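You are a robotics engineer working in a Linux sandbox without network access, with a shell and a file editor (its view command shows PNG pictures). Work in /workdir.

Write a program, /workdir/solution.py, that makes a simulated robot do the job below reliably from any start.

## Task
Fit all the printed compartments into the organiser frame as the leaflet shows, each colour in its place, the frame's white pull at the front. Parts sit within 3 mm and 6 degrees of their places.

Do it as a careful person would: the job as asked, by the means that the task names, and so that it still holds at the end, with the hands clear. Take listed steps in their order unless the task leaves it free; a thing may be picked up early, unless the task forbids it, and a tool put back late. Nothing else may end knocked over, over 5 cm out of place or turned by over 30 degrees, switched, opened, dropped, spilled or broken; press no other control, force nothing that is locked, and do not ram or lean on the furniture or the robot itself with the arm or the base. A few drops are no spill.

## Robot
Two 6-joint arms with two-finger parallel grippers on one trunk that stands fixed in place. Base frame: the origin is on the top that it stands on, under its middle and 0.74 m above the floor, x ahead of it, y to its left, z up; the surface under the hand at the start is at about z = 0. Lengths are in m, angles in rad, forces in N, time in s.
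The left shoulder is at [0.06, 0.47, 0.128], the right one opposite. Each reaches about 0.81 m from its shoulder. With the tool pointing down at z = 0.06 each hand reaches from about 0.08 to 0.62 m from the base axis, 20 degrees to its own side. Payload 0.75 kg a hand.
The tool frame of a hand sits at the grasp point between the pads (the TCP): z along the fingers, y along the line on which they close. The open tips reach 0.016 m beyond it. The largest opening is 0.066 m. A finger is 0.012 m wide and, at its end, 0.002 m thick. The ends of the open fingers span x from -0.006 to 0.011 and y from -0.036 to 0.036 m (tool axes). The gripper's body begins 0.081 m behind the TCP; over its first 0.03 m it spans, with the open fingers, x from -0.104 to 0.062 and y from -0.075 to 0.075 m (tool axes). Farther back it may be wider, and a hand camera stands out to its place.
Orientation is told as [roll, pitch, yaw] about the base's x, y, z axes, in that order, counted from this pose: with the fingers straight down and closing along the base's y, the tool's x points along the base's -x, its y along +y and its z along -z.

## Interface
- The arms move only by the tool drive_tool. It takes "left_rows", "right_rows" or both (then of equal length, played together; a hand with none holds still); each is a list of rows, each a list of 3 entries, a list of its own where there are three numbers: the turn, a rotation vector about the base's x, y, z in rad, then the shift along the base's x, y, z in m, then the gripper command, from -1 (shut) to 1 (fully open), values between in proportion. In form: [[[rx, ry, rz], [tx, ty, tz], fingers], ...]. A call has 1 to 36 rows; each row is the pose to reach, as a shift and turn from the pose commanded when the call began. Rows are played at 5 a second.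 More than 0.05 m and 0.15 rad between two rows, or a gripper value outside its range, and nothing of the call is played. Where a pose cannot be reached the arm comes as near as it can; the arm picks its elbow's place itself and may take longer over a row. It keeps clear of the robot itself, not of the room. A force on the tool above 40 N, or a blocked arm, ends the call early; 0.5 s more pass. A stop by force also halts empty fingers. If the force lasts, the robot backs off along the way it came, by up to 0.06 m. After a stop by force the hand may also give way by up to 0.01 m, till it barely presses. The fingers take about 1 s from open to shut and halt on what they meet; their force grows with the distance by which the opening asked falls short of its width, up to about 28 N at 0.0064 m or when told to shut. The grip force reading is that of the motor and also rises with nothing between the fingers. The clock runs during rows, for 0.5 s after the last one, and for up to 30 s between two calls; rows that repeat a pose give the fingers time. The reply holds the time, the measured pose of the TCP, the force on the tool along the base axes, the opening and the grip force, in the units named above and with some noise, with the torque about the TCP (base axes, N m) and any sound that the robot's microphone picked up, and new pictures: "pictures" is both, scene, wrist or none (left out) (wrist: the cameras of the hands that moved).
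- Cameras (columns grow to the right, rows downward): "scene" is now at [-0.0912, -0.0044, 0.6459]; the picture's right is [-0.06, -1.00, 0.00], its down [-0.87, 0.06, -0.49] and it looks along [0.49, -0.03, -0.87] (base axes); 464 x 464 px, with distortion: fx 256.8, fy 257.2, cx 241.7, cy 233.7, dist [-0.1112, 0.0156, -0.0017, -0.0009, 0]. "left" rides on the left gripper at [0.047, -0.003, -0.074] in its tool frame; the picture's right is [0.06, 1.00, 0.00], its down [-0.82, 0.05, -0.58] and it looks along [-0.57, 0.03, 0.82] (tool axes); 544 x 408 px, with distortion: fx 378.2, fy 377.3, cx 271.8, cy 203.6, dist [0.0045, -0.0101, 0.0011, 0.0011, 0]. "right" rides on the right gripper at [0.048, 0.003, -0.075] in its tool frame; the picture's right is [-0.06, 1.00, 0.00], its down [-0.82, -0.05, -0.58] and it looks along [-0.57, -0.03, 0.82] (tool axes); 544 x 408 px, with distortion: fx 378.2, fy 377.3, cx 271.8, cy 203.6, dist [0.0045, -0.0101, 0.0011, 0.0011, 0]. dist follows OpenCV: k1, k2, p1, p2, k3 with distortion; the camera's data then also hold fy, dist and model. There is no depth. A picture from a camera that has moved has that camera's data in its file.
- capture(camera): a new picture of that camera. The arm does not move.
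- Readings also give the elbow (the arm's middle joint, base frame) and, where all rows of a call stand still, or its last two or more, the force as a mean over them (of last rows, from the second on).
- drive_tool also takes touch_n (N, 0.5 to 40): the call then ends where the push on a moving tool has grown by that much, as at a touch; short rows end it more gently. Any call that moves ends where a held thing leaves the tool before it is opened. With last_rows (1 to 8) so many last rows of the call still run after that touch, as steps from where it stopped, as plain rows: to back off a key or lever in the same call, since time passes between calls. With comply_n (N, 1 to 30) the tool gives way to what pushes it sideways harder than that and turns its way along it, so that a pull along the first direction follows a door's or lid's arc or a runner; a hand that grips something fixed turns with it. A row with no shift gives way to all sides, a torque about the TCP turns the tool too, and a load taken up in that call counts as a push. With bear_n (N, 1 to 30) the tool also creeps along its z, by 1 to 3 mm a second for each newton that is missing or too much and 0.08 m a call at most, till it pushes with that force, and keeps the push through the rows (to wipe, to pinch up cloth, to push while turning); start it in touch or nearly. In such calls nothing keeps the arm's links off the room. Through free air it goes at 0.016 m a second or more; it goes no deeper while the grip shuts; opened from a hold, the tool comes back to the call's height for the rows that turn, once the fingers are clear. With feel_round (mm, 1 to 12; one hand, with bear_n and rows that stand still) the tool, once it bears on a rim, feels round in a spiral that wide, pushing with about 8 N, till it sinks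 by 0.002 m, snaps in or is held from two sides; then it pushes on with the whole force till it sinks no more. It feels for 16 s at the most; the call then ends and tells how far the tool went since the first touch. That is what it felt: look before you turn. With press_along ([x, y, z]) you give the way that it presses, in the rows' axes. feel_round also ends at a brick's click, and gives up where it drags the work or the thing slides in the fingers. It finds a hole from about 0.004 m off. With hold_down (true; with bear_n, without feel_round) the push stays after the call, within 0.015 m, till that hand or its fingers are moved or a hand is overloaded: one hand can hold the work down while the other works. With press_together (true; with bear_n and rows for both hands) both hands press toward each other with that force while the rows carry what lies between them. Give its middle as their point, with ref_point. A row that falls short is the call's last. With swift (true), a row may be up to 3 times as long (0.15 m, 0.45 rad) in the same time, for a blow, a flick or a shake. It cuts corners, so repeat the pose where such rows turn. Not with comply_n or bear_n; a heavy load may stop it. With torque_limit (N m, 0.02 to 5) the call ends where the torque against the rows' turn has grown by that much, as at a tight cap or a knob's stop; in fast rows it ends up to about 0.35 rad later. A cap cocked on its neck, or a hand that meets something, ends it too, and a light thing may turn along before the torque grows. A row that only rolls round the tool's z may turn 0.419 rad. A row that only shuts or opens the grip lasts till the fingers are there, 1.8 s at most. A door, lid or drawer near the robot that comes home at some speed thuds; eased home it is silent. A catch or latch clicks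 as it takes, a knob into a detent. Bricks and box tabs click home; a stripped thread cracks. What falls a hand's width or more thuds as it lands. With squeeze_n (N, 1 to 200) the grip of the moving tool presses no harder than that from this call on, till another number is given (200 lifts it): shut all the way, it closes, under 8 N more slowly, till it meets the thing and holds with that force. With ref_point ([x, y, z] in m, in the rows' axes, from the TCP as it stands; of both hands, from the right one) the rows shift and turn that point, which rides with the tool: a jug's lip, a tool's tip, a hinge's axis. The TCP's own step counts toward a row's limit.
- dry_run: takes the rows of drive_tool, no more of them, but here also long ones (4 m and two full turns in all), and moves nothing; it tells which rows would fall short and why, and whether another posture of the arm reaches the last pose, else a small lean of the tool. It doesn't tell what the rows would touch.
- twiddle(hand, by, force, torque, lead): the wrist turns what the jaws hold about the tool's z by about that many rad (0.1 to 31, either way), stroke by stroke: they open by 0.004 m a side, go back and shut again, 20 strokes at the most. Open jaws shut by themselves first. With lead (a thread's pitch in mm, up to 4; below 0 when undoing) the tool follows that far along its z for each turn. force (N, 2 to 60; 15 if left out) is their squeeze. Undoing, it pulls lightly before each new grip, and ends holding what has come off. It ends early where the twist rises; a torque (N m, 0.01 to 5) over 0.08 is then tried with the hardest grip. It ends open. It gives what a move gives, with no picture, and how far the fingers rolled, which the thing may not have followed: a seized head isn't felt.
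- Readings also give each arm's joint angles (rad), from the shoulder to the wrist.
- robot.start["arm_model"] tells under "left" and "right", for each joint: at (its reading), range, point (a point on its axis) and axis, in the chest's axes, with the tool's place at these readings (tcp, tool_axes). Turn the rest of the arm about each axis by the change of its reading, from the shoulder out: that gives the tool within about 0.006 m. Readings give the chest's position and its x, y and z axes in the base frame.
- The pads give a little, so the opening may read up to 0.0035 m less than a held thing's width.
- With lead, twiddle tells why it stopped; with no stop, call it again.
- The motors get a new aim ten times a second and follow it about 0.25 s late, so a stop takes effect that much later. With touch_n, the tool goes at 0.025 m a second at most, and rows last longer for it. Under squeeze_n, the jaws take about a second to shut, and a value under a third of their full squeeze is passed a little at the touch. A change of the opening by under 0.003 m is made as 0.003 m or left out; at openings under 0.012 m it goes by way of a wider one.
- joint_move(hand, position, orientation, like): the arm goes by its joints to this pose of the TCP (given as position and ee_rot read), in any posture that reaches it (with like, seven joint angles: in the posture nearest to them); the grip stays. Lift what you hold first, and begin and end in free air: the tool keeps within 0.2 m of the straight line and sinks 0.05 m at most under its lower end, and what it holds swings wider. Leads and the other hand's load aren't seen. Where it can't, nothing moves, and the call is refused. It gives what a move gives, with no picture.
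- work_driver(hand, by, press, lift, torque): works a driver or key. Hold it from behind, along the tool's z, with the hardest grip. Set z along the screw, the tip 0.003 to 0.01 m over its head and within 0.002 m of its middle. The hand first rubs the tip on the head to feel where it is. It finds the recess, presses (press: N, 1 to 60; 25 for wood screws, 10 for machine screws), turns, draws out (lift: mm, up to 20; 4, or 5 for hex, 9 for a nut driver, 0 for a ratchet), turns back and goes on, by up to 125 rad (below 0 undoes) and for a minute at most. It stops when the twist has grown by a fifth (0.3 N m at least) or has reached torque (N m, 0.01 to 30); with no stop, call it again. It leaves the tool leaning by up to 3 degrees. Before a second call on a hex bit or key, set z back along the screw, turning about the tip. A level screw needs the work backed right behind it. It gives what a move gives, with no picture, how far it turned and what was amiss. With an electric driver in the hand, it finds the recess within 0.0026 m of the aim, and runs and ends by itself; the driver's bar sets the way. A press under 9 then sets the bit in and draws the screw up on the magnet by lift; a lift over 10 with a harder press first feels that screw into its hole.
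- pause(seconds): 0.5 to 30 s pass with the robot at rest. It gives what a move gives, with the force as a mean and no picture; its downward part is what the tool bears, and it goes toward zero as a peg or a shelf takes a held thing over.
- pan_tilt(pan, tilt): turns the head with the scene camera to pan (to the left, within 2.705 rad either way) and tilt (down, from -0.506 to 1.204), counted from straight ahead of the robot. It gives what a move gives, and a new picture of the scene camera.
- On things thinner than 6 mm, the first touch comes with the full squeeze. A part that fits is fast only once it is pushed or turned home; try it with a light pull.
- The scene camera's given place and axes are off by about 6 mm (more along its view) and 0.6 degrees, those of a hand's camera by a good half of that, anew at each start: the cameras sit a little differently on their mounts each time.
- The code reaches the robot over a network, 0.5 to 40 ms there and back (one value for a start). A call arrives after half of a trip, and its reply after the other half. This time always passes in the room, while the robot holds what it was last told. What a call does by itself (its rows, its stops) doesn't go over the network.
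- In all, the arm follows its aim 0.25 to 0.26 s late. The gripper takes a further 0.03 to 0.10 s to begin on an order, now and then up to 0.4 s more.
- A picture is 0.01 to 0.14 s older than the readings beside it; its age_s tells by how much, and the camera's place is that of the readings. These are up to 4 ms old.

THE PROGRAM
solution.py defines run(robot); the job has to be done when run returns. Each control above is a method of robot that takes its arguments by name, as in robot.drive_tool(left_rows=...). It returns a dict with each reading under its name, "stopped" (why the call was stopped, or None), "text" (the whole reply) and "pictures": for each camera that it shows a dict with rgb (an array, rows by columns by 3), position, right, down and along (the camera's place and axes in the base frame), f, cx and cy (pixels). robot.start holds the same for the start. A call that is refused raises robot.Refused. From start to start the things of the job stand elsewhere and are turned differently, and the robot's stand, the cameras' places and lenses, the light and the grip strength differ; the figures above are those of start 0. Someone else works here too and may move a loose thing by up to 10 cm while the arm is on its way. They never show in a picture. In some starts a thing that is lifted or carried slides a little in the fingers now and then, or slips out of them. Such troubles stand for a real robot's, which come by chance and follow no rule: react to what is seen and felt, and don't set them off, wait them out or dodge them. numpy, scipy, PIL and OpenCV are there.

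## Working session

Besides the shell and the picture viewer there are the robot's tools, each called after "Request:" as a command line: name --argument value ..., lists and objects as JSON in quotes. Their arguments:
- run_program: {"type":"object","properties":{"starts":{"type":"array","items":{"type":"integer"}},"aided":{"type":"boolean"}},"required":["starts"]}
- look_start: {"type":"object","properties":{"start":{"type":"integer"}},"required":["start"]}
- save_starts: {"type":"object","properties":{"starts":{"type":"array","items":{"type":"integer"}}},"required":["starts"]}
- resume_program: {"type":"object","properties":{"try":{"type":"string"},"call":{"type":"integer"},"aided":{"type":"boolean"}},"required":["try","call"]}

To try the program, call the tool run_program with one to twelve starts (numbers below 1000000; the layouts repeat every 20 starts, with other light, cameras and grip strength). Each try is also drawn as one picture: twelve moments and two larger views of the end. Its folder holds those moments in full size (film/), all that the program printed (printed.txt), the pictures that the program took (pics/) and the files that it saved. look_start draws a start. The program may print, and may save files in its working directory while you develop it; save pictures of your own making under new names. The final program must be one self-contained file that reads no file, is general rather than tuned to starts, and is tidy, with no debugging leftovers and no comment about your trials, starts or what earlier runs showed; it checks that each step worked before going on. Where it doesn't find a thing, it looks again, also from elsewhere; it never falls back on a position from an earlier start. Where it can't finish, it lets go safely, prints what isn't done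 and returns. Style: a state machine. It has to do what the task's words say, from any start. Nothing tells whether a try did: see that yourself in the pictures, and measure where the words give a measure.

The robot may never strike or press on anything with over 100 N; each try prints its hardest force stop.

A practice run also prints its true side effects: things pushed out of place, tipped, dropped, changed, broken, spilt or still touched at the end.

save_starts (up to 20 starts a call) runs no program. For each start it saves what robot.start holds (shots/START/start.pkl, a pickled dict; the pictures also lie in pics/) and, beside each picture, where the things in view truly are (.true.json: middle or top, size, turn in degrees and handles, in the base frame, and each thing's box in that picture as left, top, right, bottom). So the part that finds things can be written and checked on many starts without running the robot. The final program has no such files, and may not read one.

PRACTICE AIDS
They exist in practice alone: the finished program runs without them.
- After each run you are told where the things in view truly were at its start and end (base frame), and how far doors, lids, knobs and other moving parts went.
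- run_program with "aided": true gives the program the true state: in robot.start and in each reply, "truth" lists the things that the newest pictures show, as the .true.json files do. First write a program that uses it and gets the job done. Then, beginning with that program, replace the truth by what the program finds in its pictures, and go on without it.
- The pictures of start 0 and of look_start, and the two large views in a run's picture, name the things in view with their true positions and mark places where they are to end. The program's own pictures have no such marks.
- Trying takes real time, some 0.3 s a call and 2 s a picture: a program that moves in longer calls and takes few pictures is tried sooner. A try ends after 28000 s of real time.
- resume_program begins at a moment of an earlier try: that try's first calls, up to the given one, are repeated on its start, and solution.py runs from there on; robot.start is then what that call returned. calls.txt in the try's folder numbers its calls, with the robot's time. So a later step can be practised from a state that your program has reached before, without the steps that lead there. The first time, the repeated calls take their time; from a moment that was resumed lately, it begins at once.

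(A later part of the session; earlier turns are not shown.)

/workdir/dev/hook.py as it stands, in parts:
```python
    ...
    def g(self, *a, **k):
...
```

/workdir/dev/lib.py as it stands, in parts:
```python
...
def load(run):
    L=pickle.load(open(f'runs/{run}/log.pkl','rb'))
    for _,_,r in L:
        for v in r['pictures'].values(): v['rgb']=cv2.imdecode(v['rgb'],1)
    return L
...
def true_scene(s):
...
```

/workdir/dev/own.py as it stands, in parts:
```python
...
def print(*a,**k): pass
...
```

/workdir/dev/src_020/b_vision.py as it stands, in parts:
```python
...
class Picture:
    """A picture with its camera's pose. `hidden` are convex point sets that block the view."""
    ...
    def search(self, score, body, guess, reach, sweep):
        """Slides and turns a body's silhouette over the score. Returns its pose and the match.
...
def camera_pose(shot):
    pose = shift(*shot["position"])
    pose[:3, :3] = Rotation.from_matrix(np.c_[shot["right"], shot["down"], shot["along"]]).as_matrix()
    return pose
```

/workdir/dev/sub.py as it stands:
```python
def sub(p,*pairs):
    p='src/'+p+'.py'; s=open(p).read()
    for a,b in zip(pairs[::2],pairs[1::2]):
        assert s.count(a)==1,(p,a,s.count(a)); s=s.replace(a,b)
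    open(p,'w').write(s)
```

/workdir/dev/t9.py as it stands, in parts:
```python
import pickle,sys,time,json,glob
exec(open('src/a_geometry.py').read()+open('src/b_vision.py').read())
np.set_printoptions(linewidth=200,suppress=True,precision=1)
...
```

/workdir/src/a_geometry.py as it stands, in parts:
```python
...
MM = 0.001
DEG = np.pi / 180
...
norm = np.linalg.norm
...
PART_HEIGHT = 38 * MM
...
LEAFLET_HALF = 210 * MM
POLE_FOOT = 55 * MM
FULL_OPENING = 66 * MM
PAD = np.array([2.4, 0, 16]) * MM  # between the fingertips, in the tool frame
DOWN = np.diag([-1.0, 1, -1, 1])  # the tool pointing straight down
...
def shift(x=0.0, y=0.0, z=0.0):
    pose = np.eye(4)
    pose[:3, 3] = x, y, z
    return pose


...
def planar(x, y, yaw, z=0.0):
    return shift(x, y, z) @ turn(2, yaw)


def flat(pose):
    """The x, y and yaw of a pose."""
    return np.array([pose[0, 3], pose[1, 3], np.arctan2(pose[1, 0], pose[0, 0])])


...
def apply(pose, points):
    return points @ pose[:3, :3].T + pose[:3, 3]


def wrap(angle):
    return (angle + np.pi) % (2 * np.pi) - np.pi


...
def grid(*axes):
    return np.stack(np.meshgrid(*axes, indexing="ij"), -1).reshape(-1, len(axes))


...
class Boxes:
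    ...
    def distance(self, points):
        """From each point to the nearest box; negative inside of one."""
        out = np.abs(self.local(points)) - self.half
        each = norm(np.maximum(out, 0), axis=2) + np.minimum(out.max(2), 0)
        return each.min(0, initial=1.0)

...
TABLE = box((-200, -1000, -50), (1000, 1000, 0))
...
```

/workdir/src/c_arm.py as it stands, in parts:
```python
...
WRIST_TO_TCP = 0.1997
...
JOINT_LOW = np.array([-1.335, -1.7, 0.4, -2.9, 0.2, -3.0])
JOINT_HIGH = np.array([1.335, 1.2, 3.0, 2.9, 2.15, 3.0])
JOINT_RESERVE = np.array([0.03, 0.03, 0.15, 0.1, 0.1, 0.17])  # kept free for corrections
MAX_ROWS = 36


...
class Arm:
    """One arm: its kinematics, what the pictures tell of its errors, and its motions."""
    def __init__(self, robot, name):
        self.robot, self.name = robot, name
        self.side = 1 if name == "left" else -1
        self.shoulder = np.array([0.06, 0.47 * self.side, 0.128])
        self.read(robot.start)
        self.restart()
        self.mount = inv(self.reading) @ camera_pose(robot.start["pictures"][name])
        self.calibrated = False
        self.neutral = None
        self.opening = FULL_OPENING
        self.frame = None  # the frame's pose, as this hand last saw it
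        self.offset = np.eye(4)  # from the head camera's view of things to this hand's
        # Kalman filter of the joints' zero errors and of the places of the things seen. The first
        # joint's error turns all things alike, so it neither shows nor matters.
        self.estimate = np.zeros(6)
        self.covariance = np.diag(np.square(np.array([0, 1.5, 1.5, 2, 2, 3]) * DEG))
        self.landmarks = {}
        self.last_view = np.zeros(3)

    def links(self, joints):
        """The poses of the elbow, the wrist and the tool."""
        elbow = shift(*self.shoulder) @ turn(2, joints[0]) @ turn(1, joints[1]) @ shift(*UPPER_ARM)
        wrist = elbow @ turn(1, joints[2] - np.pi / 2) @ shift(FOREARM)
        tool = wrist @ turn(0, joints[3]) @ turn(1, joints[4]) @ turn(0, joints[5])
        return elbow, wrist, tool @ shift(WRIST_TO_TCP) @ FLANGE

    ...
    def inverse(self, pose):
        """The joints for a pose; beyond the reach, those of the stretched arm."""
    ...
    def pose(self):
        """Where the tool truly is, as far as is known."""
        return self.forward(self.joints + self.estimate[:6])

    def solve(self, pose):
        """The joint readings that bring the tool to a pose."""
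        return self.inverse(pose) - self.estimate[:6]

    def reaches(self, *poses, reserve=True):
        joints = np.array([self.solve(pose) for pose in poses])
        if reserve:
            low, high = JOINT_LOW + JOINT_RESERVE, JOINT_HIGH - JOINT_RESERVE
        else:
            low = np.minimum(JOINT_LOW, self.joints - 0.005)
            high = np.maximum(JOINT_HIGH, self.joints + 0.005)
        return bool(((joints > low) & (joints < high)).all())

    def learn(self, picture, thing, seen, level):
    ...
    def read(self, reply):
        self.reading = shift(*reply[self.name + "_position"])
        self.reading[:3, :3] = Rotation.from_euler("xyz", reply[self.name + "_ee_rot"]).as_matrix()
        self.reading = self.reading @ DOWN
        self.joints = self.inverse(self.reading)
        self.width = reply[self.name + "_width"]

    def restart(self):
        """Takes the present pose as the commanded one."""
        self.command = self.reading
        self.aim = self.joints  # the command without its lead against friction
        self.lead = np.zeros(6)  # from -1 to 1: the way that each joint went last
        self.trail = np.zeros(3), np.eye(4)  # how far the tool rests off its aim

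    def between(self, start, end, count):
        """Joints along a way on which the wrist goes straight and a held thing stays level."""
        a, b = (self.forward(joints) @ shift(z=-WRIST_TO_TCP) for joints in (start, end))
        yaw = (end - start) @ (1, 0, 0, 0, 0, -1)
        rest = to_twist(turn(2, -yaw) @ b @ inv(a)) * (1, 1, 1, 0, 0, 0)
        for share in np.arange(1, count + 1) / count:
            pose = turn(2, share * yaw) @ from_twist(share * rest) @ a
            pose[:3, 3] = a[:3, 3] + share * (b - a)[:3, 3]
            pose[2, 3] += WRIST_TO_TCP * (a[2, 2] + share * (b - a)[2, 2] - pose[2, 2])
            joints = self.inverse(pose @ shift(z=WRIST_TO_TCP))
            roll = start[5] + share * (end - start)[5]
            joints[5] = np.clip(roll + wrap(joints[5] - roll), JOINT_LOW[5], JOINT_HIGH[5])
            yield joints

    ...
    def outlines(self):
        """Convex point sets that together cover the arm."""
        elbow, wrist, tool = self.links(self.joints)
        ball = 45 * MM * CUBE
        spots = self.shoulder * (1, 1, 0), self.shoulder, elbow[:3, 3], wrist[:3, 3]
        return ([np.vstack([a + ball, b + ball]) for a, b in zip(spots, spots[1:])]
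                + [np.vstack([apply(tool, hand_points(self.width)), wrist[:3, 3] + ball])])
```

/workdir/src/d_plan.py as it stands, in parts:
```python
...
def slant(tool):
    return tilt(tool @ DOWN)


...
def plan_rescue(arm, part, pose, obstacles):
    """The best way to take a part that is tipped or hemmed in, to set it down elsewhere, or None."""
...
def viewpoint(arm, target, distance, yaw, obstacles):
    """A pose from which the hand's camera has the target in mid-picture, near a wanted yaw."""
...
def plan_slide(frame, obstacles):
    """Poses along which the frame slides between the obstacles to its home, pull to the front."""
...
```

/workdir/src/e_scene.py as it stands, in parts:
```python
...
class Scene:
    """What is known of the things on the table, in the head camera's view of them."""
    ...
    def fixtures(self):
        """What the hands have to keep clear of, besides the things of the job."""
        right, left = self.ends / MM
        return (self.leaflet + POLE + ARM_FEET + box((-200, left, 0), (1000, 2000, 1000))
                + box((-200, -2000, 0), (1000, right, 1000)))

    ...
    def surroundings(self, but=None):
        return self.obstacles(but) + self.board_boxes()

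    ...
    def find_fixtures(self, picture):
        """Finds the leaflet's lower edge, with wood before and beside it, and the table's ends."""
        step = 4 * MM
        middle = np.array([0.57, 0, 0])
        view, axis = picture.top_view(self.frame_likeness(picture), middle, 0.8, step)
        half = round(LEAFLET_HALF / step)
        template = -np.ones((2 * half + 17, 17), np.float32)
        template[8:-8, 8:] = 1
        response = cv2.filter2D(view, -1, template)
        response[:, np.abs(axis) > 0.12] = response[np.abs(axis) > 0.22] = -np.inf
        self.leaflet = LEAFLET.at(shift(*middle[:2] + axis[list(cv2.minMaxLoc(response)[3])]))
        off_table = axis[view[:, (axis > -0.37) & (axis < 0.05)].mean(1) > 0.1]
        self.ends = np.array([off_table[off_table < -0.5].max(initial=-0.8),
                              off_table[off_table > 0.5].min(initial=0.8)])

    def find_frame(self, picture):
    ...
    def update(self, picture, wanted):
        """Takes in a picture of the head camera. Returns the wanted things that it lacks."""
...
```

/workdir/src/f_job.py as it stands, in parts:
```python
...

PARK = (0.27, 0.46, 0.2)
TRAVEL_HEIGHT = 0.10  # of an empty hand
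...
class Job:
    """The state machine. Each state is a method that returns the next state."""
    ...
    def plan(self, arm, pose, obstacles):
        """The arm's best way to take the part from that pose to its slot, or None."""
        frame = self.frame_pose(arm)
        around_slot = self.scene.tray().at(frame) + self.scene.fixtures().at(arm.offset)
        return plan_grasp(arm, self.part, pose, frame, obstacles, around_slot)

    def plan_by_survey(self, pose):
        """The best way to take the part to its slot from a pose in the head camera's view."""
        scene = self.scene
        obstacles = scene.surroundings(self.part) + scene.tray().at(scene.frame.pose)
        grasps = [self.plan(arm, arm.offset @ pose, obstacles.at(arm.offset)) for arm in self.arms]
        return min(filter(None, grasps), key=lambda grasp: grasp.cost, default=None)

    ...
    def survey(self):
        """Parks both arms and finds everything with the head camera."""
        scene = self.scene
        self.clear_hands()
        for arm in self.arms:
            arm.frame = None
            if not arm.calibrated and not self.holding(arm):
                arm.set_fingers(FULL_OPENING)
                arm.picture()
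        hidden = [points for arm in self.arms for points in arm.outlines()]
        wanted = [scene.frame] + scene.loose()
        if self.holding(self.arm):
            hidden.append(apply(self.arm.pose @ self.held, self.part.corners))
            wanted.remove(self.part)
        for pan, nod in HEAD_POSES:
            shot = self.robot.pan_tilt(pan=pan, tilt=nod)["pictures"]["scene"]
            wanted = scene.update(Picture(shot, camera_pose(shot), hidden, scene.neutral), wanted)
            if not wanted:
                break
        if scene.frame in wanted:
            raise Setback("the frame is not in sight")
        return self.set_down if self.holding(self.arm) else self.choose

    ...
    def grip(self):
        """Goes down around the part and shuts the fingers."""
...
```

View /workdir/dev/a.png

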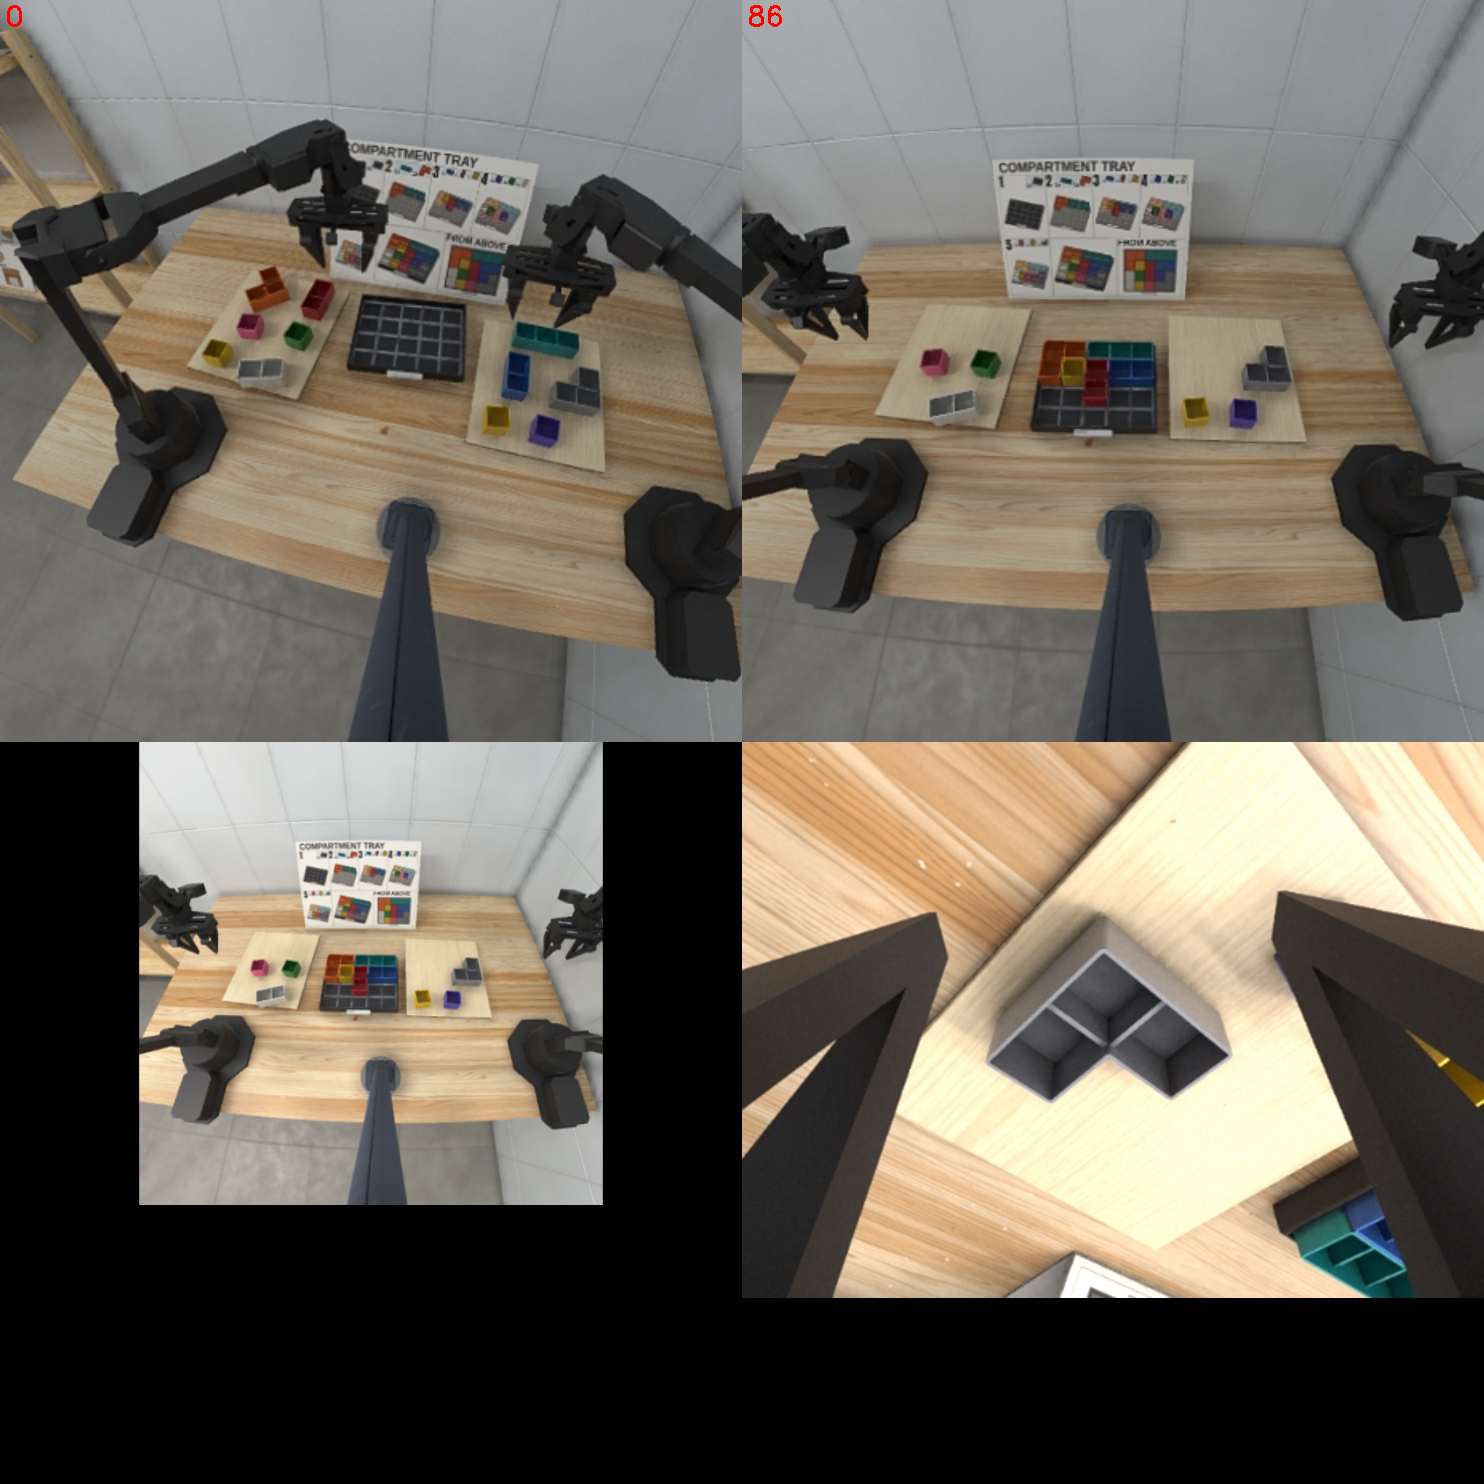

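```bash
cd /workdir && cat dev/lib.py; cat > dev/scan_lean.py <<'EOF'
import pickle,glob,re,numpy as np
for d in sorted(glob.glob('runs/*/log.pkl')):
    L=pickle.load(open(d,'rb'))
    hits=[]
    for k,(n,kw,rep) in enumerate(L):
        for line in rep.get('text','').split('\n'):
            if re.search(r'leant|blocked|struck|touch|hit|bump|stopped in|out of reach',line): hits.append((k,line[:110]))
    E=np.array([rep['right_elbow'] for n,kw,rep in L if 'right_elbow' in rep]); F=np.array([rep['left_elbow'] for n,kw,rep in L if 'left_elbow' in rep])
    if hits or E[:,1].min()<-0.505 or F[:,1].max()>0.505: print(d[5:-8],'R %.3f L %.3f'%(E[:,1].min(),F[:,1].max()),hits[:3])
EOF
timeout 550 python dev/scan_lean.py
```

```text
import pickle,sys,time,json,glob,types
def load_src(pat='src/[a-z]_*.py'):
    for f in sorted(glob.glob(pat)): exec(compile(open(f).read(),f,'exec'),globals())
load_src()
np.set_printoptions(linewidth=200,suppress=True,precision=1)
def load(run):
    L=pickle.load(open(f'runs/{run}/log.pkl','rb'))
    for _,_,r in L:
        for v in r['pictures'].values(): v['rgb']=cv2.imdecode(v['rgb'],1)
    return L
def truth(s): return json.load(open(glob.glob(f'shots/{s%20}/pics/*scene*.true.json')[0]))['things']
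def sheet(ims,name,cols=3):
    ims=list(ims); H=max(i.shape[0] for i in ims); W=max(i.shape[1] for i in ims)
    ims=[np.pad(i,((0,H-i.shape[0]),(0,W-i.shape[1]),(0,0))) for i in ims]
    while len(ims)%cols: ims.append(ims[0]*0)
    cv2.imwrite(name,np.vstack([np.hstack(ims[i:i+cols]) for i in range(0,len(ims),cols)])[...,::-1])
TRUE_ORDER=[2,1,5,4,10,8,7,6,11,3,9]
def true_scene(s):
    th=truth(s); sc=Scene(); f=th[0]
    sc.frame.pose=planar(*f['centre'][:2],f['yaw']*DEG)@shift(0,.006)
    sc.boards={np.sign(b['centre'][1]):planar(*b['centre'][:2],(b['yaw']+90)*DEG) for b in th if 'board' in b['name']}; sc.ends=f['centre'][1]+np.array([-.69,.69])
    l=([x for x in th if x['name']=='leaflet']+[dict(centre=[f['centre'][0]+.25,f['centre'][1]])])[0]; sc.leaflet=LEAFLET.at(shift(l["centre"][0]-.097,l["centre"][1]))
    for p,i in zip(sc.parts,TRUE_ORDER):
        p.pose=planar(*th[i]['centre'][:2],th[i]['yaw']*DEG,.009)@shift(*-(p.cells.min(0)+p.cells.max(0))/2)
    return scTraceback (most recent call last):
  File "/workdir/dev/scan_lean.py", line 6, in <module>
    for line in rep.get('text','').split('\n'):
                ^^^^^^^
AttributeError: 'str' object has no attribute 'get'
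```

```bash
cd /workdir && sed -i "s|    hits=\[\]|    hits=[]\n    if not (isinstance(L,list) and len(L[0])==3 and isinstance(L[0][2],dict) and all(isinstance(x[2],dict) for x in L)): print(d,'skip'); continue|" dev/scan_lean.py && timeout 550 python dev/scan_lean.py | cut -c1-330
```

```text
Traceback (most recent call last):
  File "/workdir/dev/scan_lean.py", line 5, in <module>
    if not (isinstance(L,list) and len(L[0])==3 and isinstance(L[0][2],dict) and all(isinstance(x[2],dict) for x in L)): print(d,'skip'); continue
                                                               ~~~~^^^
KeyError: 2
```

```bash
cd /workdir && sed -i "s|    if not (isinstance.*|    if not all(isinstance(x,tuple) and len(x)==3 and isinstance(x[2],dict) for x in L): continue|" dev/scan_lean.py && timeout 550 python dev/scan_lean.py | cut -c1-330
```

```text
011_start1 R -0.490 L 0.492 [(36, 'stopped in row 6 (left hand): the held thing left the tool; the commanded pose is now the measured one')]
012_start18 R -0.529 L 0.503 []
012_start4 R -0.511 L 0.501 []
013_start0 R -0.519 L 0.538 []
013_start10 R -0.477 L 0.476 [(56, "left hand out of reach, approached as far as the arm can: row 13 (row 13: the arm would meet the robot's body;"), (60, "left hand out of reach, approached as far as the arm can: row 19 (row 19: the arm would meet the robot's body;"), (63, "left hand out of reach, approached as far as the arm c
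013_start12 R -0.515 L 0.502 [(12, "left hand out of reach, approached as far as the arm can: row 1 (row 1: the arm can't take that pose from this"), (103, 'stopped in row 11 (right hand): the force on the tool passed its limit at 40 N (the readings are from after th'), (108, 'stopped in row 21 (right hand): the force on the too
013_start13 R -0.528 L 0.549 []
013_start14 R -0.506 L 0.544 []
013_start5 R -0.506 L 0.482 []
013_start6 R -0.485 L 0.510 [(126, "right hand out of reach, approached as far as the arm can: row 12 (row 12: the arm would meet the robot's body"), (130, "right hand out of reach, approached as far as the arm can: row 18 (row 18: the arm would meet the robot's body"), (133, "right hand out of reach, approached as far as the ar
015_start22 R -0.483 L 0.499 [(24, 'stopped in row 7 (right hand): the held thing left the tool; the commanded pose is now the measured one')]
015_start26 R -0.484 L 0.513 []
015_start29 R -0.503 L 0.514 []
015_start30 R -0.554 L 0.534 []
015_start32 R -0.477 L 0.508 []
015_start35 R -0.495 L 0.536 []
015_start36 R -0.520 L 0.498 []
015_start37 R -0.489 L 0.522 [(35, 'stopped in row 9 (left hand): the held thing left the tool; the commanded pose is now the measured one')]
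015_start39 R -0.540 L 0.534 []
016_start0 R -0.526 L 0.541 []
016_start3 R -0.486 L 0.500 [(337, 'stopped in row 5 (right hand): the force on the tool passed its limit at 40 N (the readings are from after the')]
016_start39 R -0.542 L 0.532 []
017_start0 R -0.525 L 0.535 []
017_start26 R -0.487 L 0.517 []
017_start39 R -0.540 L 0.531 []
017_start4 R -0.531 L 0.530 []
018_start1 R -0.496 L 0.503 [(28, 'stopped in row 9 (right hand): the held thing left the tool; the commanded pose is now the measured one')]
018_start2 R -0.482 L 0.499 [(33, 'stopped in row 5 (right hand): the held thing left the tool; the commanded pose is now the measured one')]
018_start47 R -0.496 L 0.490 [(219, 'stopped in row 10 (right hand): the held thing left the tool; the commanded pose is now the measured one')]
018_start48 R -0.478 L 0.543 []
019_start49 R -0.509 L 0.519 []
019_start50 R -0.534 L 0.539 []
019_start51 R -0.480 L 0.521 []
019_start53 R -0.540 L 0.550 []
019_start54 R -0.504 L 0.542 [(35, 'stopped in row 10 (left hand): the held thing left the tool; the commanded pose is now the measured one')]
019_start56 R -0.515 L 0.494 []
020_start57 R -0.496 L 0.521 []
020_start58 R -0.531 L 0.553 [(38, 'stopped in row 6 (right hand): the held thing left the tool; the commanded pose is now the measured one'), (48, 'stopped in row 7 (right hand): the held thing left the tool; the commanded pose is now the measured one'), (97, 'stopped in row 6 (right hand): the held thing left the tool; the com
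020_start59 R -0.534 L 0.530 []
020_start60 R -0.527 L 0.536 []
020_start61 R -0.488 L 0.512 []
020_start62 R -0.486 L 0.550 []
020_start64 R -0.524 L 0.521 []
021_start50 R -0.554 L 0.535 []
021_start56 R -0.515 L 0.495 []
021_start61 R -0.488 L 0.513 []
022_start66 R -0.487 L 0.514 []
022_start68 R -0.498 L 0.521 [(14, "left hand out of reach, approached as far as the arm can: row 1 (row 1: the arm can't take that pose from this")]
022_start69 R -0.507 L 0.520 []
022_start73 R -0.527 L 0.500 []
022_start74 R -0.502 L 0.555 []
022_start75 R -0.518 L 0.530 [(84, 'the right upper arm leant on something, up to 33 N'), (84, 'stopped in row 10 (right hand): the arm was blocked (upper arm on something outside); the commanded pose is no')]
022_start76 R -0.517 L 0.496 []
022_start77 R -0.497 L 0.519 []
022_start78 R -0.535 L 0.503 []
022_start80 R -0.518 L 0.543 []
```

```bash
cd /workdir && cat > dev/scan_ends.py <<'EOF'
exec(open('dev/lib.py').read())
import re
rows=[]
BACK=np.array([(-.076,.05,.017),(-.076,-.05,.017)])
for d in sorted(glob.glob('runs/0[12][0-9]_*/log.pkl')):
    if int(d[5:8])<15: continue
    L=pickle.load(open(d,'rb')); s=int(re.search(r'start(\d+)',d)[1])
    class R: start={**L[0][2]}
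    arms=[Arm(R,n) for n in('left','right')]
    k=next((k for k,x in enumerate(L) if x[0]=='pan_tilt'),None)
    if k is None: continue
    for a in arms: a.read(L[k][2])
    shot=dict(L[k][2]['pictures']['scene']); shot['rgb']=cv2.imdecode(shot['rgb'],1)
    sc=Scene(); sc.find_fixtures(Picture(shot,camera_pose(shot),[p for a in arms for p in a.outlines()]))
    ex=[]
    for a in arms:
        ys=[]
        for n,kw,rep in L:
            a.read(rep); ys.append(np.abs(apply(a.links(a.joints)[0],BACK)[:,1]).max())
        ex.append(max(ys))
    rows.append((s%20,s,d[5:8],*(sc.ends*1000),sc.leaflet.items[0][0][1,3]*1000,ex[1]*1000,ex[0]*1000))
for r in sorted(rows): print('%2d %2d %s ends %5.0f %5.0f leaflet %4.0f  corner R %3.0f L %3.0f'%r, ' room %4.0f %4.0f'%(-r[3]-r[6],r[4]-r[7]))
EOF
timeout 550 python dev/scan_ends.py
```

```text
Traceback (most recent call last):
  File "/workdir/dev/scan_ends.py", line 19, in <module>
    a.read(rep); ys.append(np.abs(apply(a.links(a.joints)[0],BACK)[:,1]).max())
    ~~~~~~^^^^^
  File "src/c_arm.py", line 122, in read
    self.reading = shift(*reply[self.name + "_position"])
                          ~~~~~^^^^^^^^^^^^^^^^^^^^^^^^^
KeyError: 'left_position'
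```

```bash
cd /workdir && sed -i "s|            a.read(rep); ys|            if 'left_position' not in rep: continue\n            a.read(rep); ys|" dev/scan_ends.py && timeout 550 python dev/scan_ends.py
```

```text
 0  0 016 ends  -744   604 leaflet  -68  corner R 617 L 624  room  127  -20
 0  0 017 ends  -744   604 leaflet  -68  corner R 609 L 619  room  135  -15
 0 60 020 ends  -800   608 leaflet  -68  corner R 615 L 620  room  185  -12
 0 80 022 ends  -752   616 leaflet  -64  corner R 610 L 627  room  142  -11
 1  1 016 ends  -580   800 leaflet  100  corner R 583 L 575  room   -3  225
 1  1 018 ends  -580   800 leaflet  100  corner R 586 L 572  room   -6  228
 1 61 020 ends  -592   772 leaflet   88  corner R 579 L 580  room   13  192
 1 61 021 ends  -592   772 leaflet   88  corner R 579 L 582  room   13  190
 2  2 016 ends  -596   780 leaflet  156  corner R 569 L 571  room   27  209
 2  2 018 ends  -596   780 leaflet  160  corner R 570 L 574  room   26  206
 2 22 015 ends  -584   800 leaflet  164  corner R 571 L 575  room   13  225
 2 62 020 ends  -596   800 leaflet  164  corner R 572 L 577  room   24  223
 3  3 016 ends  -800   628 leaflet  -20  corner R 563 L 585  room  237   43
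 3  3 018 ends  -800   628 leaflet  -16  corner R 566 L 588  room  234   40
 3 63 020 ends  -800   612 leaflet  -24  corner R 570 L 588  room  230   24
 3 83 022 ends  -800   660 leaflet  -32  corner R 572 L 585  room  228   75
 4  4 016 ends  -632   760 leaflet   40  corner R 587 L 587  room   45  173
 4  4 017 ends  -632   760 leaflet   36  corner R 622 L 613  room   10  147
 4 64 020 ends  -640   800 leaflet   40  corner R 610 L 588  room   30  212
 5 45 018 ends  -800   800 leaflet  -16  corner R 591 L 553  room  209  247
 6 26 015 ends  -644   712 leaflet    0  corner R 571 L 590  room   73  122
 6 26 017 ends  -644   712 leaflet    0  corner R 575 L 594  room   69  118
 6 66 022 ends  -640   728 leaflet    8  corner R 575 L 590  room   65  138
 7 47 018 ends  -800   628 leaflet  -80  corner R 578 L 572  room  222   56
 7 47 019 ends  -800   628 leaflet  -76  corner R 567 L 574  room  233   54
 7 67 022 ends  -744   628 leaflet  -84  corner R 567 L 571  room  177   57
 8 48 018 ends  -616   736 leaflet   68  corner R 543 L 596  room   73  140
 8 68 022 ends  -652   744 leaflet   64  corner R 587 L 599  room   65  145
 9 29 015 ends  -800   692 leaflet    8  corner R 584 L 590  room  216  102
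 9 49 019 ends  -684   680 leaflet   12  corner R 591 L 598  room   93   82
 9 69 022 ends  -708   668 leaflet   -4  corner R 590 L 598  room  118   70
10 30 015 ends  -800   620 leaflet  -76  corner R 634 L 622  room  166   -2
10 50 019 ends  -800   616 leaflet  -76  corner R 625 L 627  room  175  -11
10 50 021 ends  -800   616 leaflet  -76  corner R 635 L 624  room  165   -8
11 31 015 ends  -596   756 leaflet   76  corner R 562 L 575  room   34  181
11 51 019 ends  -596   764 leaflet   76  corner R 570 L 604  room   26  160
12 32 015 ends  -588   800 leaflet   16  corner R 554 L 588  room   34  212
12 52 019 ends  -604   800 leaflet   12  corner R 560 L 587  room   44  213
12 52 021 ends  -604   800 leaflet   12  corner R 560 L 587  room   44  213
13 53 019 ends  -800   800 leaflet   32  corner R 629 L 636  room  171  164
13 73 022 ends  -640   800 leaflet   32  corner R 617 L 589  room   23  211
14 54 019 ends  -648   800 leaflet    0  corner R 591 L 614  room   57  186
14 74 022 ends  -664   800 leaflet  -12  corner R 589 L 632  room   75  168
15 35 015 ends  -604   800 leaflet   84  corner R 588 L 613  room   16  187
15 75 022 ends  -604   780 leaflet   76  corner R 602 L 607  room    2  173
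16 36 015 ends  -800   676 leaflet   -8  corner R 603 L 572  room  197  104
16 56 019 ends  -700   680 leaflet  -12  corner R 596 L 566  room  104  114
16 56 021 ends  -700   680 leaflet  -12  corner R 596 L 566  room  104  114
16 76 022 ends  -692   676 leaflet  -12  corner R 600 L 569  room   92  107
17 37 015 ends  -580   800 leaflet   92  corner R 581 L 609  room   -1  191
17 57 020 ends  -592   800 leaflet   92  corner R 588 L 604  room    4  196
17 77 022 ends  -576   800 leaflet  104  corner R 589 L 601  room  -13  199
18 58 020 ends  -712   800 leaflet    4  corner R 614 L 640  room   98  160
18 78 022 ends  -684   800 leaflet   20  corner R 619 L 578  room   65  222
19 39 015 ends  -708   800 leaflet  -16  corner R 631 L 616  room   77  184
19 39 016 ends  -708   800 leaflet  -16  corner R 632 L 612  room   76  188
19 39 017 ends  -708   800 leaflet  -16  corner R 631 L 612  room   77  188
19 59 020 ends  -696   800 leaflet  -20  corner R 625 L 614  room   71  186
```

```bash
cd /workdir && cp -r src dev/src_022 && python - <<'EOF'
exec(open('dev/sub.py').read())
sub('c_arm',
'''MAX_ROWS = 36
''','''ELBOW_BACK = grid([-76], (-50, 50), [17]) * MM  # the corners that swing out behind the shoulder
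WRIST_RADIUS = 50 * MM
WALL_GAP = 20 * MM
WALL_RESERVE = 10 * MM
MAX_ROWS = 36
''',
'''        self.read(robot.start)
        self.restart()
''','''        self.wall = ARM_FEET_END  # how far out to its side a wall may stand
        self.read(robot.start)
        self.restart()
''',
'''    def reaches(self, *poses, reserve=True):
        joints = np.array([self.solve(pose) for pose in poses])
        if reserve:
            low, high = JOINT_LOW + JOINT_RESERVE, JOINT_HIGH - JOINT_RESERVE
        else:
            low = np.minimum(JOINT_LOW, self.joints - 0.005)
            high = np.maximum(JOINT_HIGH, self.joints + 0.005)
        return bool(((joints > low) & (joints < high)).all())
''','''    def wall_gap(self, joints):
        """How far the elbow and the wrist are from the wall."""
        elbow, wrist, _ = self.links(joints)
        outmost = max(*self.side * apply(elbow, ELBOW_BACK)[:, 1],
                      self.side * wrist[1, 3] + WRIST_RADIUS)
        return self.wall - outmost

    def reaches(self, *poses, reserve=True):
        joints = np.array([self.solve(pose) for pose in poses])
        if reserve:
            low, high = JOINT_LOW + JOINT_RESERVE, JOINT_HIGH - JOINT_RESERVE
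            gap = WALL_GAP + WALL_RESERVE
        else:
            low = np.minimum(JOINT_LOW, self.joints - 0.005)
            high = np.maximum(JOINT_HIGH, self.joints + 0.005)
            gap = min(WALL_GAP, self.wall_gap(self.joints) - MM)
        return ((joints > low) & (joints < high)).all() and min(map(self.wall_gap, joints)) > gap
''',
'''        """Joints along a way on which the wrist goes straight and a held thing stays level."""
''','''        """Joints along a way on which the wrist goes straight and a held thing stays level.

        The way bows away from the shoulder where the elbow would come too near the wall.
        """
        gap = min(WALL_GAP + WALL_RESERVE, self.wall_gap(start) - MM, self.wall_gap(end) - MM)
''',
'''            joints = self.inverse(pose @ shift(z=WRIST_TO_TCP))
            roll =''','''            outward = (pose[:2, 3] - self.shoulder[:2]) / norm(pose[:2, 3] - self.shoulder[:2])
            for bow in np.arange(0, 0.2, 5 * MM):
                joints = self.inverse(shift(*bow * outward) @ pose @ shift(z=WRIST_TO_TCP))
                if self.wall_gap(joints) > gap:
                    break
            roll =''')
sub('a_geometry','POLE_FOOT = 55 * MM\n','POLE_FOOT = 55 * MM\nARM_FEET_END = 575 * MM  # the table reaches at least that far to either side\n')
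sub('e_scene','''        self.ends = np.array([off_table[off_table < -0.5].max(initial=-0.8),
                              off_table[off_table > 0.5].min(initial=0.8)])
''','''        self.ends = np.array([off_table[off_table < -ARM_FEET_END].max(initial=-0.8),
                              off_table[off_table > ARM_FEET_END].min(initial=0.8)])
''')
sub('f_job','PARK = (0.27, 0.46, 0.2)','PARK = (0.35, 0.45, 0.2)',
'''        if scene.frame in wanted:
            raise''','''        for arm in self.arms:
            arm.wall = max(arm.side * scene.ends)
        if scene.frame in wanted:
            raise''')
EOF
python - <<'EOF'
exec(open('/workdir/dev/lib.py').read())
import os; os.chdir('/workdir')
for s in range(20):
    st=pickle.load(open(f'shots/{s}/start.pkl','rb'))
    class R: start=st
    out=[]
    for n in('left','right'):
        a=Arm(R,n); a.wall=.575
        park=shift(*np.multiply(PARK,(1,a.side,1)))@DOWN
        g0=a.wall_gap(a.joints); J=list(a.between(a.joints,a.solve(park),12))
        out.append((round(g0*1000),round(min(map(a.wall_gap,J))*1000),round(a.wall_gap(a.solve(park))*1000),a.reaches(park)))
    print(s,out)
EOF
```

```text
0 [(269, 32, 49, np.True_), (46, 35, 49, np.True_)]
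1 [(144, 33, 49, np.True_), (133, 33, 49, np.True_)]
2 [(111, 38, 49, np.True_), (116, 31, 49, np.True_)]
3 [(217, 35, 49, np.True_), (27, 26, 49, np.True_)]
4 [(163, 34, 49, np.True_), (80, 31, 49, np.True_)]
5 [(202, 35, 49, np.True_), (51, 41, 49, np.True_)]
6 [(184, 34, 49, np.True_), (73, 31, 49, np.True_)]
7 [(261, 36, 49, np.True_), (60, 45, 49, np.True_)]
8 [(125, 32, 49, np.True_), (100, 30, 49, np.True_)]
9 [(204, 35, 49, np.True_), (59, 33, 49, np.True_)]
10 [(53, 49, 49, np.True_), (33, 33, 49, np.True_)]
11 [(115, 38, 49, np.True_), (144, 34, 49, np.True_)]
12 [(87, 30, 49, np.True_), (124, 32, 49, np.True_)]
13 [(176, 34, 49, np.True_), (101, 30, 49, np.True_)]
14 [(136, 33, 49, np.True_), (102, 32, 49, np.True_)]
15 [(106, 38, 49, np.True_), (115, 38, 49, np.True_)]
16 [(204, 35, 49, np.True_), (39, 30, 49, np.True_)]
17 [(131, 33, 49, np.True_), (157, 34, 49, np.True_)]
18 [(183, 34, 49, np.True_), (74, 30, 49, np.True_)]
19 [(229, 31, 49, np.True_), (56, 42, 49, np.True_)]
```

```bash
cd /workdir && cat > dev/chk_wall.py <<'EOF'
exec(open('dev/lib.py').read())
for s in map(int,sys.argv[1:]):
    st=pickle.load(open(f'shots/{s}/start.pkl','rb'))
    class R: start=st
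    job=Job(R); sc=job.scene=true_scene(s)
    sc.ends=np.clip(np.abs(sc.ends)-.02,.575,1)*(-1,1)
    for a in job.arms: a.wall=max(a.side*sc.ends)
    sc.frame.pose=plan_slide(sc.frame,sc.surroundings())[-1]
    out=[]; t=time.time()
    for p in sc.parts:
        job.part=p; g=job.plan_by_survey(p.pose)
        if g is None: out.append(p.colour+':NONE'); p.seated=True; continue
        h=flat(p.pose@g.grip@DOWN)[2]
        try:
            v=viewpoint(g.arm,(p.pose@shift(z=PART_HEIGHT))[:3,3],.2,h,sc.surroundings())
            sw=wrap(flat(v@DOWN)[2]-h)/DEG; le=slant(v)/DEG
        except Setback: sw=le=999
        out.append('%s%s%.0f'%(p.colour[:2],g.arm.name[0].upper(),g.cost)+('(%.0f,%.0f)'%(sw,le) if abs(sw)>1 or le>1 else '')); p.seated=True
    print(s,np.round(sc.ends*1000),*out,'%.0fs'%(time.time()-t),flush=True)
EOF
(timeout 560 python dev/chk_wall.py 0 1 2 3 4 5 6 7 8 9 > dev/o1.txt 2>&1 & timeout 560 python dev/chk_wall.py 10 11 12 13 14 15 16 17 18 19 > dev/o2.txt 2>&1; wait); cat dev/o1.txt dev/o2.txt
```

```text
0 [-715.  625.] teR1 orL3 blR2 reL2 yeL1(0,12) puR1 grL1 whL2 piL0 yeR2 grR4 5s
1 [-594.  746.] teR1 orL3 blR2 reL2 yeL1 puR1(0,12) grL2 whL2 piL0 yeR3 grR4 4s
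2 [-603.  737.] teR1 orL3 blR2 reL2 yeL1 puR1 grL2 whL2 piL0 yeR2 grR4 6s
3 [-724.  616.] teR1 orL3 blR2 reL2 yeL1 puR2 grL1 whL2 piL0 yeR2 grR4 6s
4 [-629.  711.] teR1 orL3 blR2 reL2 yeL1 puR1 grL2 whL2 piL0 yeR2 grR4 6s
5 [-685.  655.] teR1 orL3 blR2 reL2 yeL2 puR2 grL2 whL2 piL0 yeR2 grR4 5s
6 [-650.  690.] teR0 orL3 blR2 reL2 yeL2 puR1 grL1 whL2 piL0 yeR2 grR4 5s
7 [-735.  605.] teR1 orL3 blR2 reL2 yeL1 puR1 grL1 whL2 piL0 yeR2 grR4 4s
8 [-638.  702.] teR1 orL3 blR2 reL2 yeL2 puR1 grL2 whL2 piL0 yeR2 grR4 4s
9 [-678.  662.] teR1 orL3 blR2 reL2 yeL1 puR1 grL2 whL2 piL0 yeR2 grR4 5s
10 [-751.  589.] teR1 orL3 blR2 reL3 yeL4(0,24) puR2 grL1 whL2 piL0 yeR2 grR4 6s
11 [-607.  733.] teR1 orL3 blR2 reL2 yeL2 puR1 grL2 whL2 piL0 yeR3 grR4 5s
12 [-583.  757.] teR1 orL3 blR2 reL2 yeL2 puR1(0,12) grL2 whL2 piL0 yeR3 grR4 6s
13 [-634.  706.] teR1 orL3 blR2 reL2 yeL2 puR1(0,12) grL1 whL2 piL0 yeR2 grR4 5s
14 [-639.  701.] teR1 orL3 blR2 reL2 yeL1 puR1 grL2 whL2 piL0 yeR2 grR4 5s
15 [-599.  741.] teR1 orL4 blR2 reL2 yeL1 puR1(0,12) grL2 whL2 piL0 yeR3 grR4 4s
16 [-691.  649.] teR1 orL3 blR2 reL2 yeL1 puR2 grL1 whL2 piL0 yeR2 grR4 4s
17 [-594.  746.] teR1 orL3 blR2 reL2 yeL1 puR1(0,12) grL1 whL2 piL0 yeR3 grR4 5s
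18 [-670.  670.] teR1 orL3 blR2 reL2 yeL2 puR1 grL1 whL2 piL0 yeR2 grR4 6s
19 [-679.  661.] teR1 orL3 blR2 reL2 yeL1 puR2 grL2 whL2 piL0 yeR2 grR4 6s
```

```bash
cd /workdir && cat > dev/chk_cov.py <<'EOF'
exec(open('dev/lib.py').read())
s=1; wall=float(sys.argv[1])
st=pickle.load(open(f'shots/{s}/start.pkl','rb'))
class R: start=st
job=Job(R); sc=job.scene=true_scene(s); sc.ends=np.array([-wall,.75])
for a in job.arms: a.wall=max(a.side*sc.ends)
sc.frame.pose=planar(.28,.07,-np.pi/2)
for p in sc.parts: p.pose=None
rng=np.random.default_rng(0); a=job.arms[1]
for p in (sc.parts[5],sc.parts[0]):
    print(p.colour,'wall',wall)
    job.part=p
    for x in np.arange(.48,.11,-.04):
        row=''
        for y in np.arange(-.1,-.52,-.04):
            pose=planar(x,y,rng.uniform(0,6.3),.009)
            if sc.fixtures().distance(apply(pose,p.corners)).min()<0: row+=' # '; continue
            obs=TABLE+sc.fixtures()
            c='.' if job.plan(a,pose,obs) else 'r' if plan_rescue(a,p,pose,obs) else 'X'
            try: viewpoint(a,(pose@shift(z=PART_HEIGHT))[:3,3],.2,0,sc.fixtures()); v=' '
            except Setback: v='v'
            row+=' '+c+v
        print('%.2f'%x,row,flush=True)
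EOF
(timeout 560 python dev/chk_cov.py .58 > dev/o1.txt 2>&1 & timeout 560 python dev/chk_cov.py .8 > dev/o2.txt 2>&1; wait); paste dev/o1.txt dev/o2.txt
```

```text
purple wall 0.58	purple wall 0.8
0.48  .  .  .  .  .  .  .  .  .  .  . 	0.48  .  .  .  .  .  .  .  .  .  .  . 
0.44  .  .  .  .  .  .  .  .  .  .  . 	0.44  .  .  .  .  .  .  .  .  .  .  . 
0.40  .  .  .  .  .  .  .  .  .  .  . 	0.40  .  .  .  .  .  .  .  .  .  .  . 
0.36  .  .  .  .  .  .  .  .  .  .  . 	0.36  .  .  .  .  .  .  .  .  .  .  . 
0.32  .  .  .  .  .  .  .  .  .  .  . 	0.32  .  .  .  .  .  .  .  .  .  .  . 
0.28  .  .  .  .  .  .  .  .  .  .  . 	0.28  .  .  .  .  .  .  .  .  .  .  . 
0.24  .  .  .  .  .  .  .  .  .  .  . 	0.24  .  .  .  .  .  .  .  .  .  .  . 
0.20  .  .  .  .  .  .  .  .  .  .  .v	0.20  .  .  .  .  .  .  .  .  .  .  . 
0.16  .  .  .  .  .  .  r  #  #  #  # 	0.16  .  .  .  .  .  .  .  #  #  #  # 
0.12  .  .  .  .  .  r  rv #  #  #  # 	0.12  .  .  .  .  .  .  .  #  #  #  # 
teal wall 0.58	teal wall 0.8
0.48  .  .  .  .  .  .  .  .  .  .  . 	0.48  .  .  .  .  .  .  .  .  .  .  . 
0.44  .  .  .  .  .  .  .  .  .  .  . 	0.44  .  .  .  .  .  .  .  .  .  .  . 
0.40  .  .  .  .  .  .  .  .  .  .  . 	0.40  .  .  .  .  .  .  .  .  .  .  . 
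0.36  .  .  .  .  .  .  .  .  .  .  . 	0.36  .  .  .  .  .  .  .  .  .  .  . 
0.32  .  .  .  .  .  .  .  .  .  .  . 	0.32  .  .  .  .  .  .  .  .  .  .  . 
0.28  .  .  .  .  .  .  .  .  .  .  . 	0.28  .  .  .  .  .  .  .  .  .  .  . 
0.24  .  .  .  .  .  .  .  .  .  .  . 	0.24  .  .  .  .  .  .  .  .  .  .  . 
0.20  .  .  .  .  .  .  #  #  #  #  .v	0.20  .  .  .  .  .  .  #  #  #  #  . 
0.16  .  .  .  .  .  #  #  #  #  #  # 	0.16  .  .  .  .  .  #  #  #  #  #  # 
0.12  r  r  .  .  r  .  #  #  #  #  # 	0.12  r  r  .  .  .  .  #  #  #  #  # 
```

```bash
cd /workdir && awk 'length>100{print FILENAME":"FNR": "length": "$0}' src/*.py; cat src/[a-z]_*.py > dev/clean.py; python - <<'EOF'
import ast,re,collections
src=open('/workdir/dev/clean.py').read(); t=ast.parse(src)
loads=collections.Counter(); stores=set()
for n in ast.walk(t):
    if isinstance(n,ast.Name): (stores.add(n.id) if isinstance(n.ctx,ast.Store) else loads.update([n.id]))
    if isinstance(n,ast.Attribute): (stores.add(n.attr) if isinstance(n.ctx,ast.Store) else loads.update([n.attr]))
    if isinstance(n,(ast.FunctionDef,ast.ClassDef)): stores.add(n.name)
print(sorted(s for s in stores if not loads[s]))
for f in ast.walk(t):
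    if isinstance(f,ast.FunctionDef):
        used={n.id for n in ast.walk(f) if isinstance(n,ast.Name) and isinstance(n.ctx,ast.Load)}
        un=[a.arg for a in f.args.args if a.arg not in used]+[n.id for n in ast.walk(f) if isinstance(n,ast.Name) and isinstance(n.ctx,ast.Store) and n.id not in used and n.id!='_']
        if un: print(f.name,un)
EOF
```

```text
src/a_geometry.py:214: 104:                     ends = [end for end in (1, -1) if not self.covers(cell + end * PITCH * face[:2, 1])]
src/a_geometry.py:265: 102:                      edge((a - 4.8, 8 - b, 11.5), (a - 4.8, b - 8, 11.5), INWARD, grey, 1, (0.15, 9))]
src/b_vision.py:83: 103:         return cv2.polylines(cv2.fillConvexPoly(image, outline, 1), [outline], True, 1, 2 * margin + 1)
src/b_vision.py:230: 101:         for starts, scatter, windows in ((400, 1.2, (6, 4, 3, 2, 1.4, 1)), (80, 0.3, (3, 2, 1.4, 1)),
src/b_vision.py:272: 102:     pose[:3, :3] = Rotation.from_matrix(np.c_[shot["right"], shot["down"], shot["along"]]).as_matrix()
src/c_arm.py:66: 104:         rest = (turn(2, swing) @ turn(1, lift + bend - np.pi / 2)).T[:3, :3] @ (pose @ FLANGE.T)[:3, :3]
src/c_arm.py:125: 103:                 slopes[:, k] = (miss(self.estimate + 1e-5 * np.eye(slopes.shape[1])[k]) - error) / 1e-5
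src/d_plan.py:45: 105:     """The pose of a part that is turned so, with its middle over a place and its lowest corner on it."""
src/d_plan.py:111: 102:     """Ways from just above the neighbours' rims to between them, as the part's offsets from its seat.
src/d_plan.py:118: 101:     taken = [neighbours.distance(middles + PITCH * (slot @ side)[:3, 0]).min() < 0 for side in sides]
src/d_plan.py:190: 101:     """The best way to take a part that is tipped or hemmed in, to set it down elsewhere, or None."""
src/d_plan.py:244: 101:         pose = pose @ shift(*share * distance * np.array([0.52, 0, -0.85])) @ shift(-0.048, 0, 0.075)
src/d_plan.py:262: 101:     outline = cv2.convexHull(np.float32(np.vstack((frame.body + frame.pull).corners())[:, :2]))[:, 0]
src/d_plan.py:272: 101:         arrivals = np.array([np.roll(total, move, (0, 1)) + 0.1 * norm(move) ** 2 for move in moves])
src/d_plan.py:294: 104:                     yield turn(2, k * np.pi / 2) @ grip, abs(along) / MM * 0.01 + abs(lean) / DEG * 0.05
src/e_scene.py:129: 101:             white = np.float32(np.where(picture.hues == HUE["wood"], 0.3, 1) * np.exp(picture.light))
src/f_job.py:242: 104:         boxes = TABLE + scene.tray().at(arm.frame) + (scene.fixtures() + scene.board_boxes()).at(offset)
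src/f_job.py:285: 102:         obstacles = scene.obstacles(part) + (scene.frame.halo + scene.contents()).at(scene.frame.pose)
src/f_job.py:403: 103:         in_turn = part is next(p for p in self.scene.loose() if p is part or p.attempts < MAX_ATTEMPTS)
['_', '__add__', '__init__']
```

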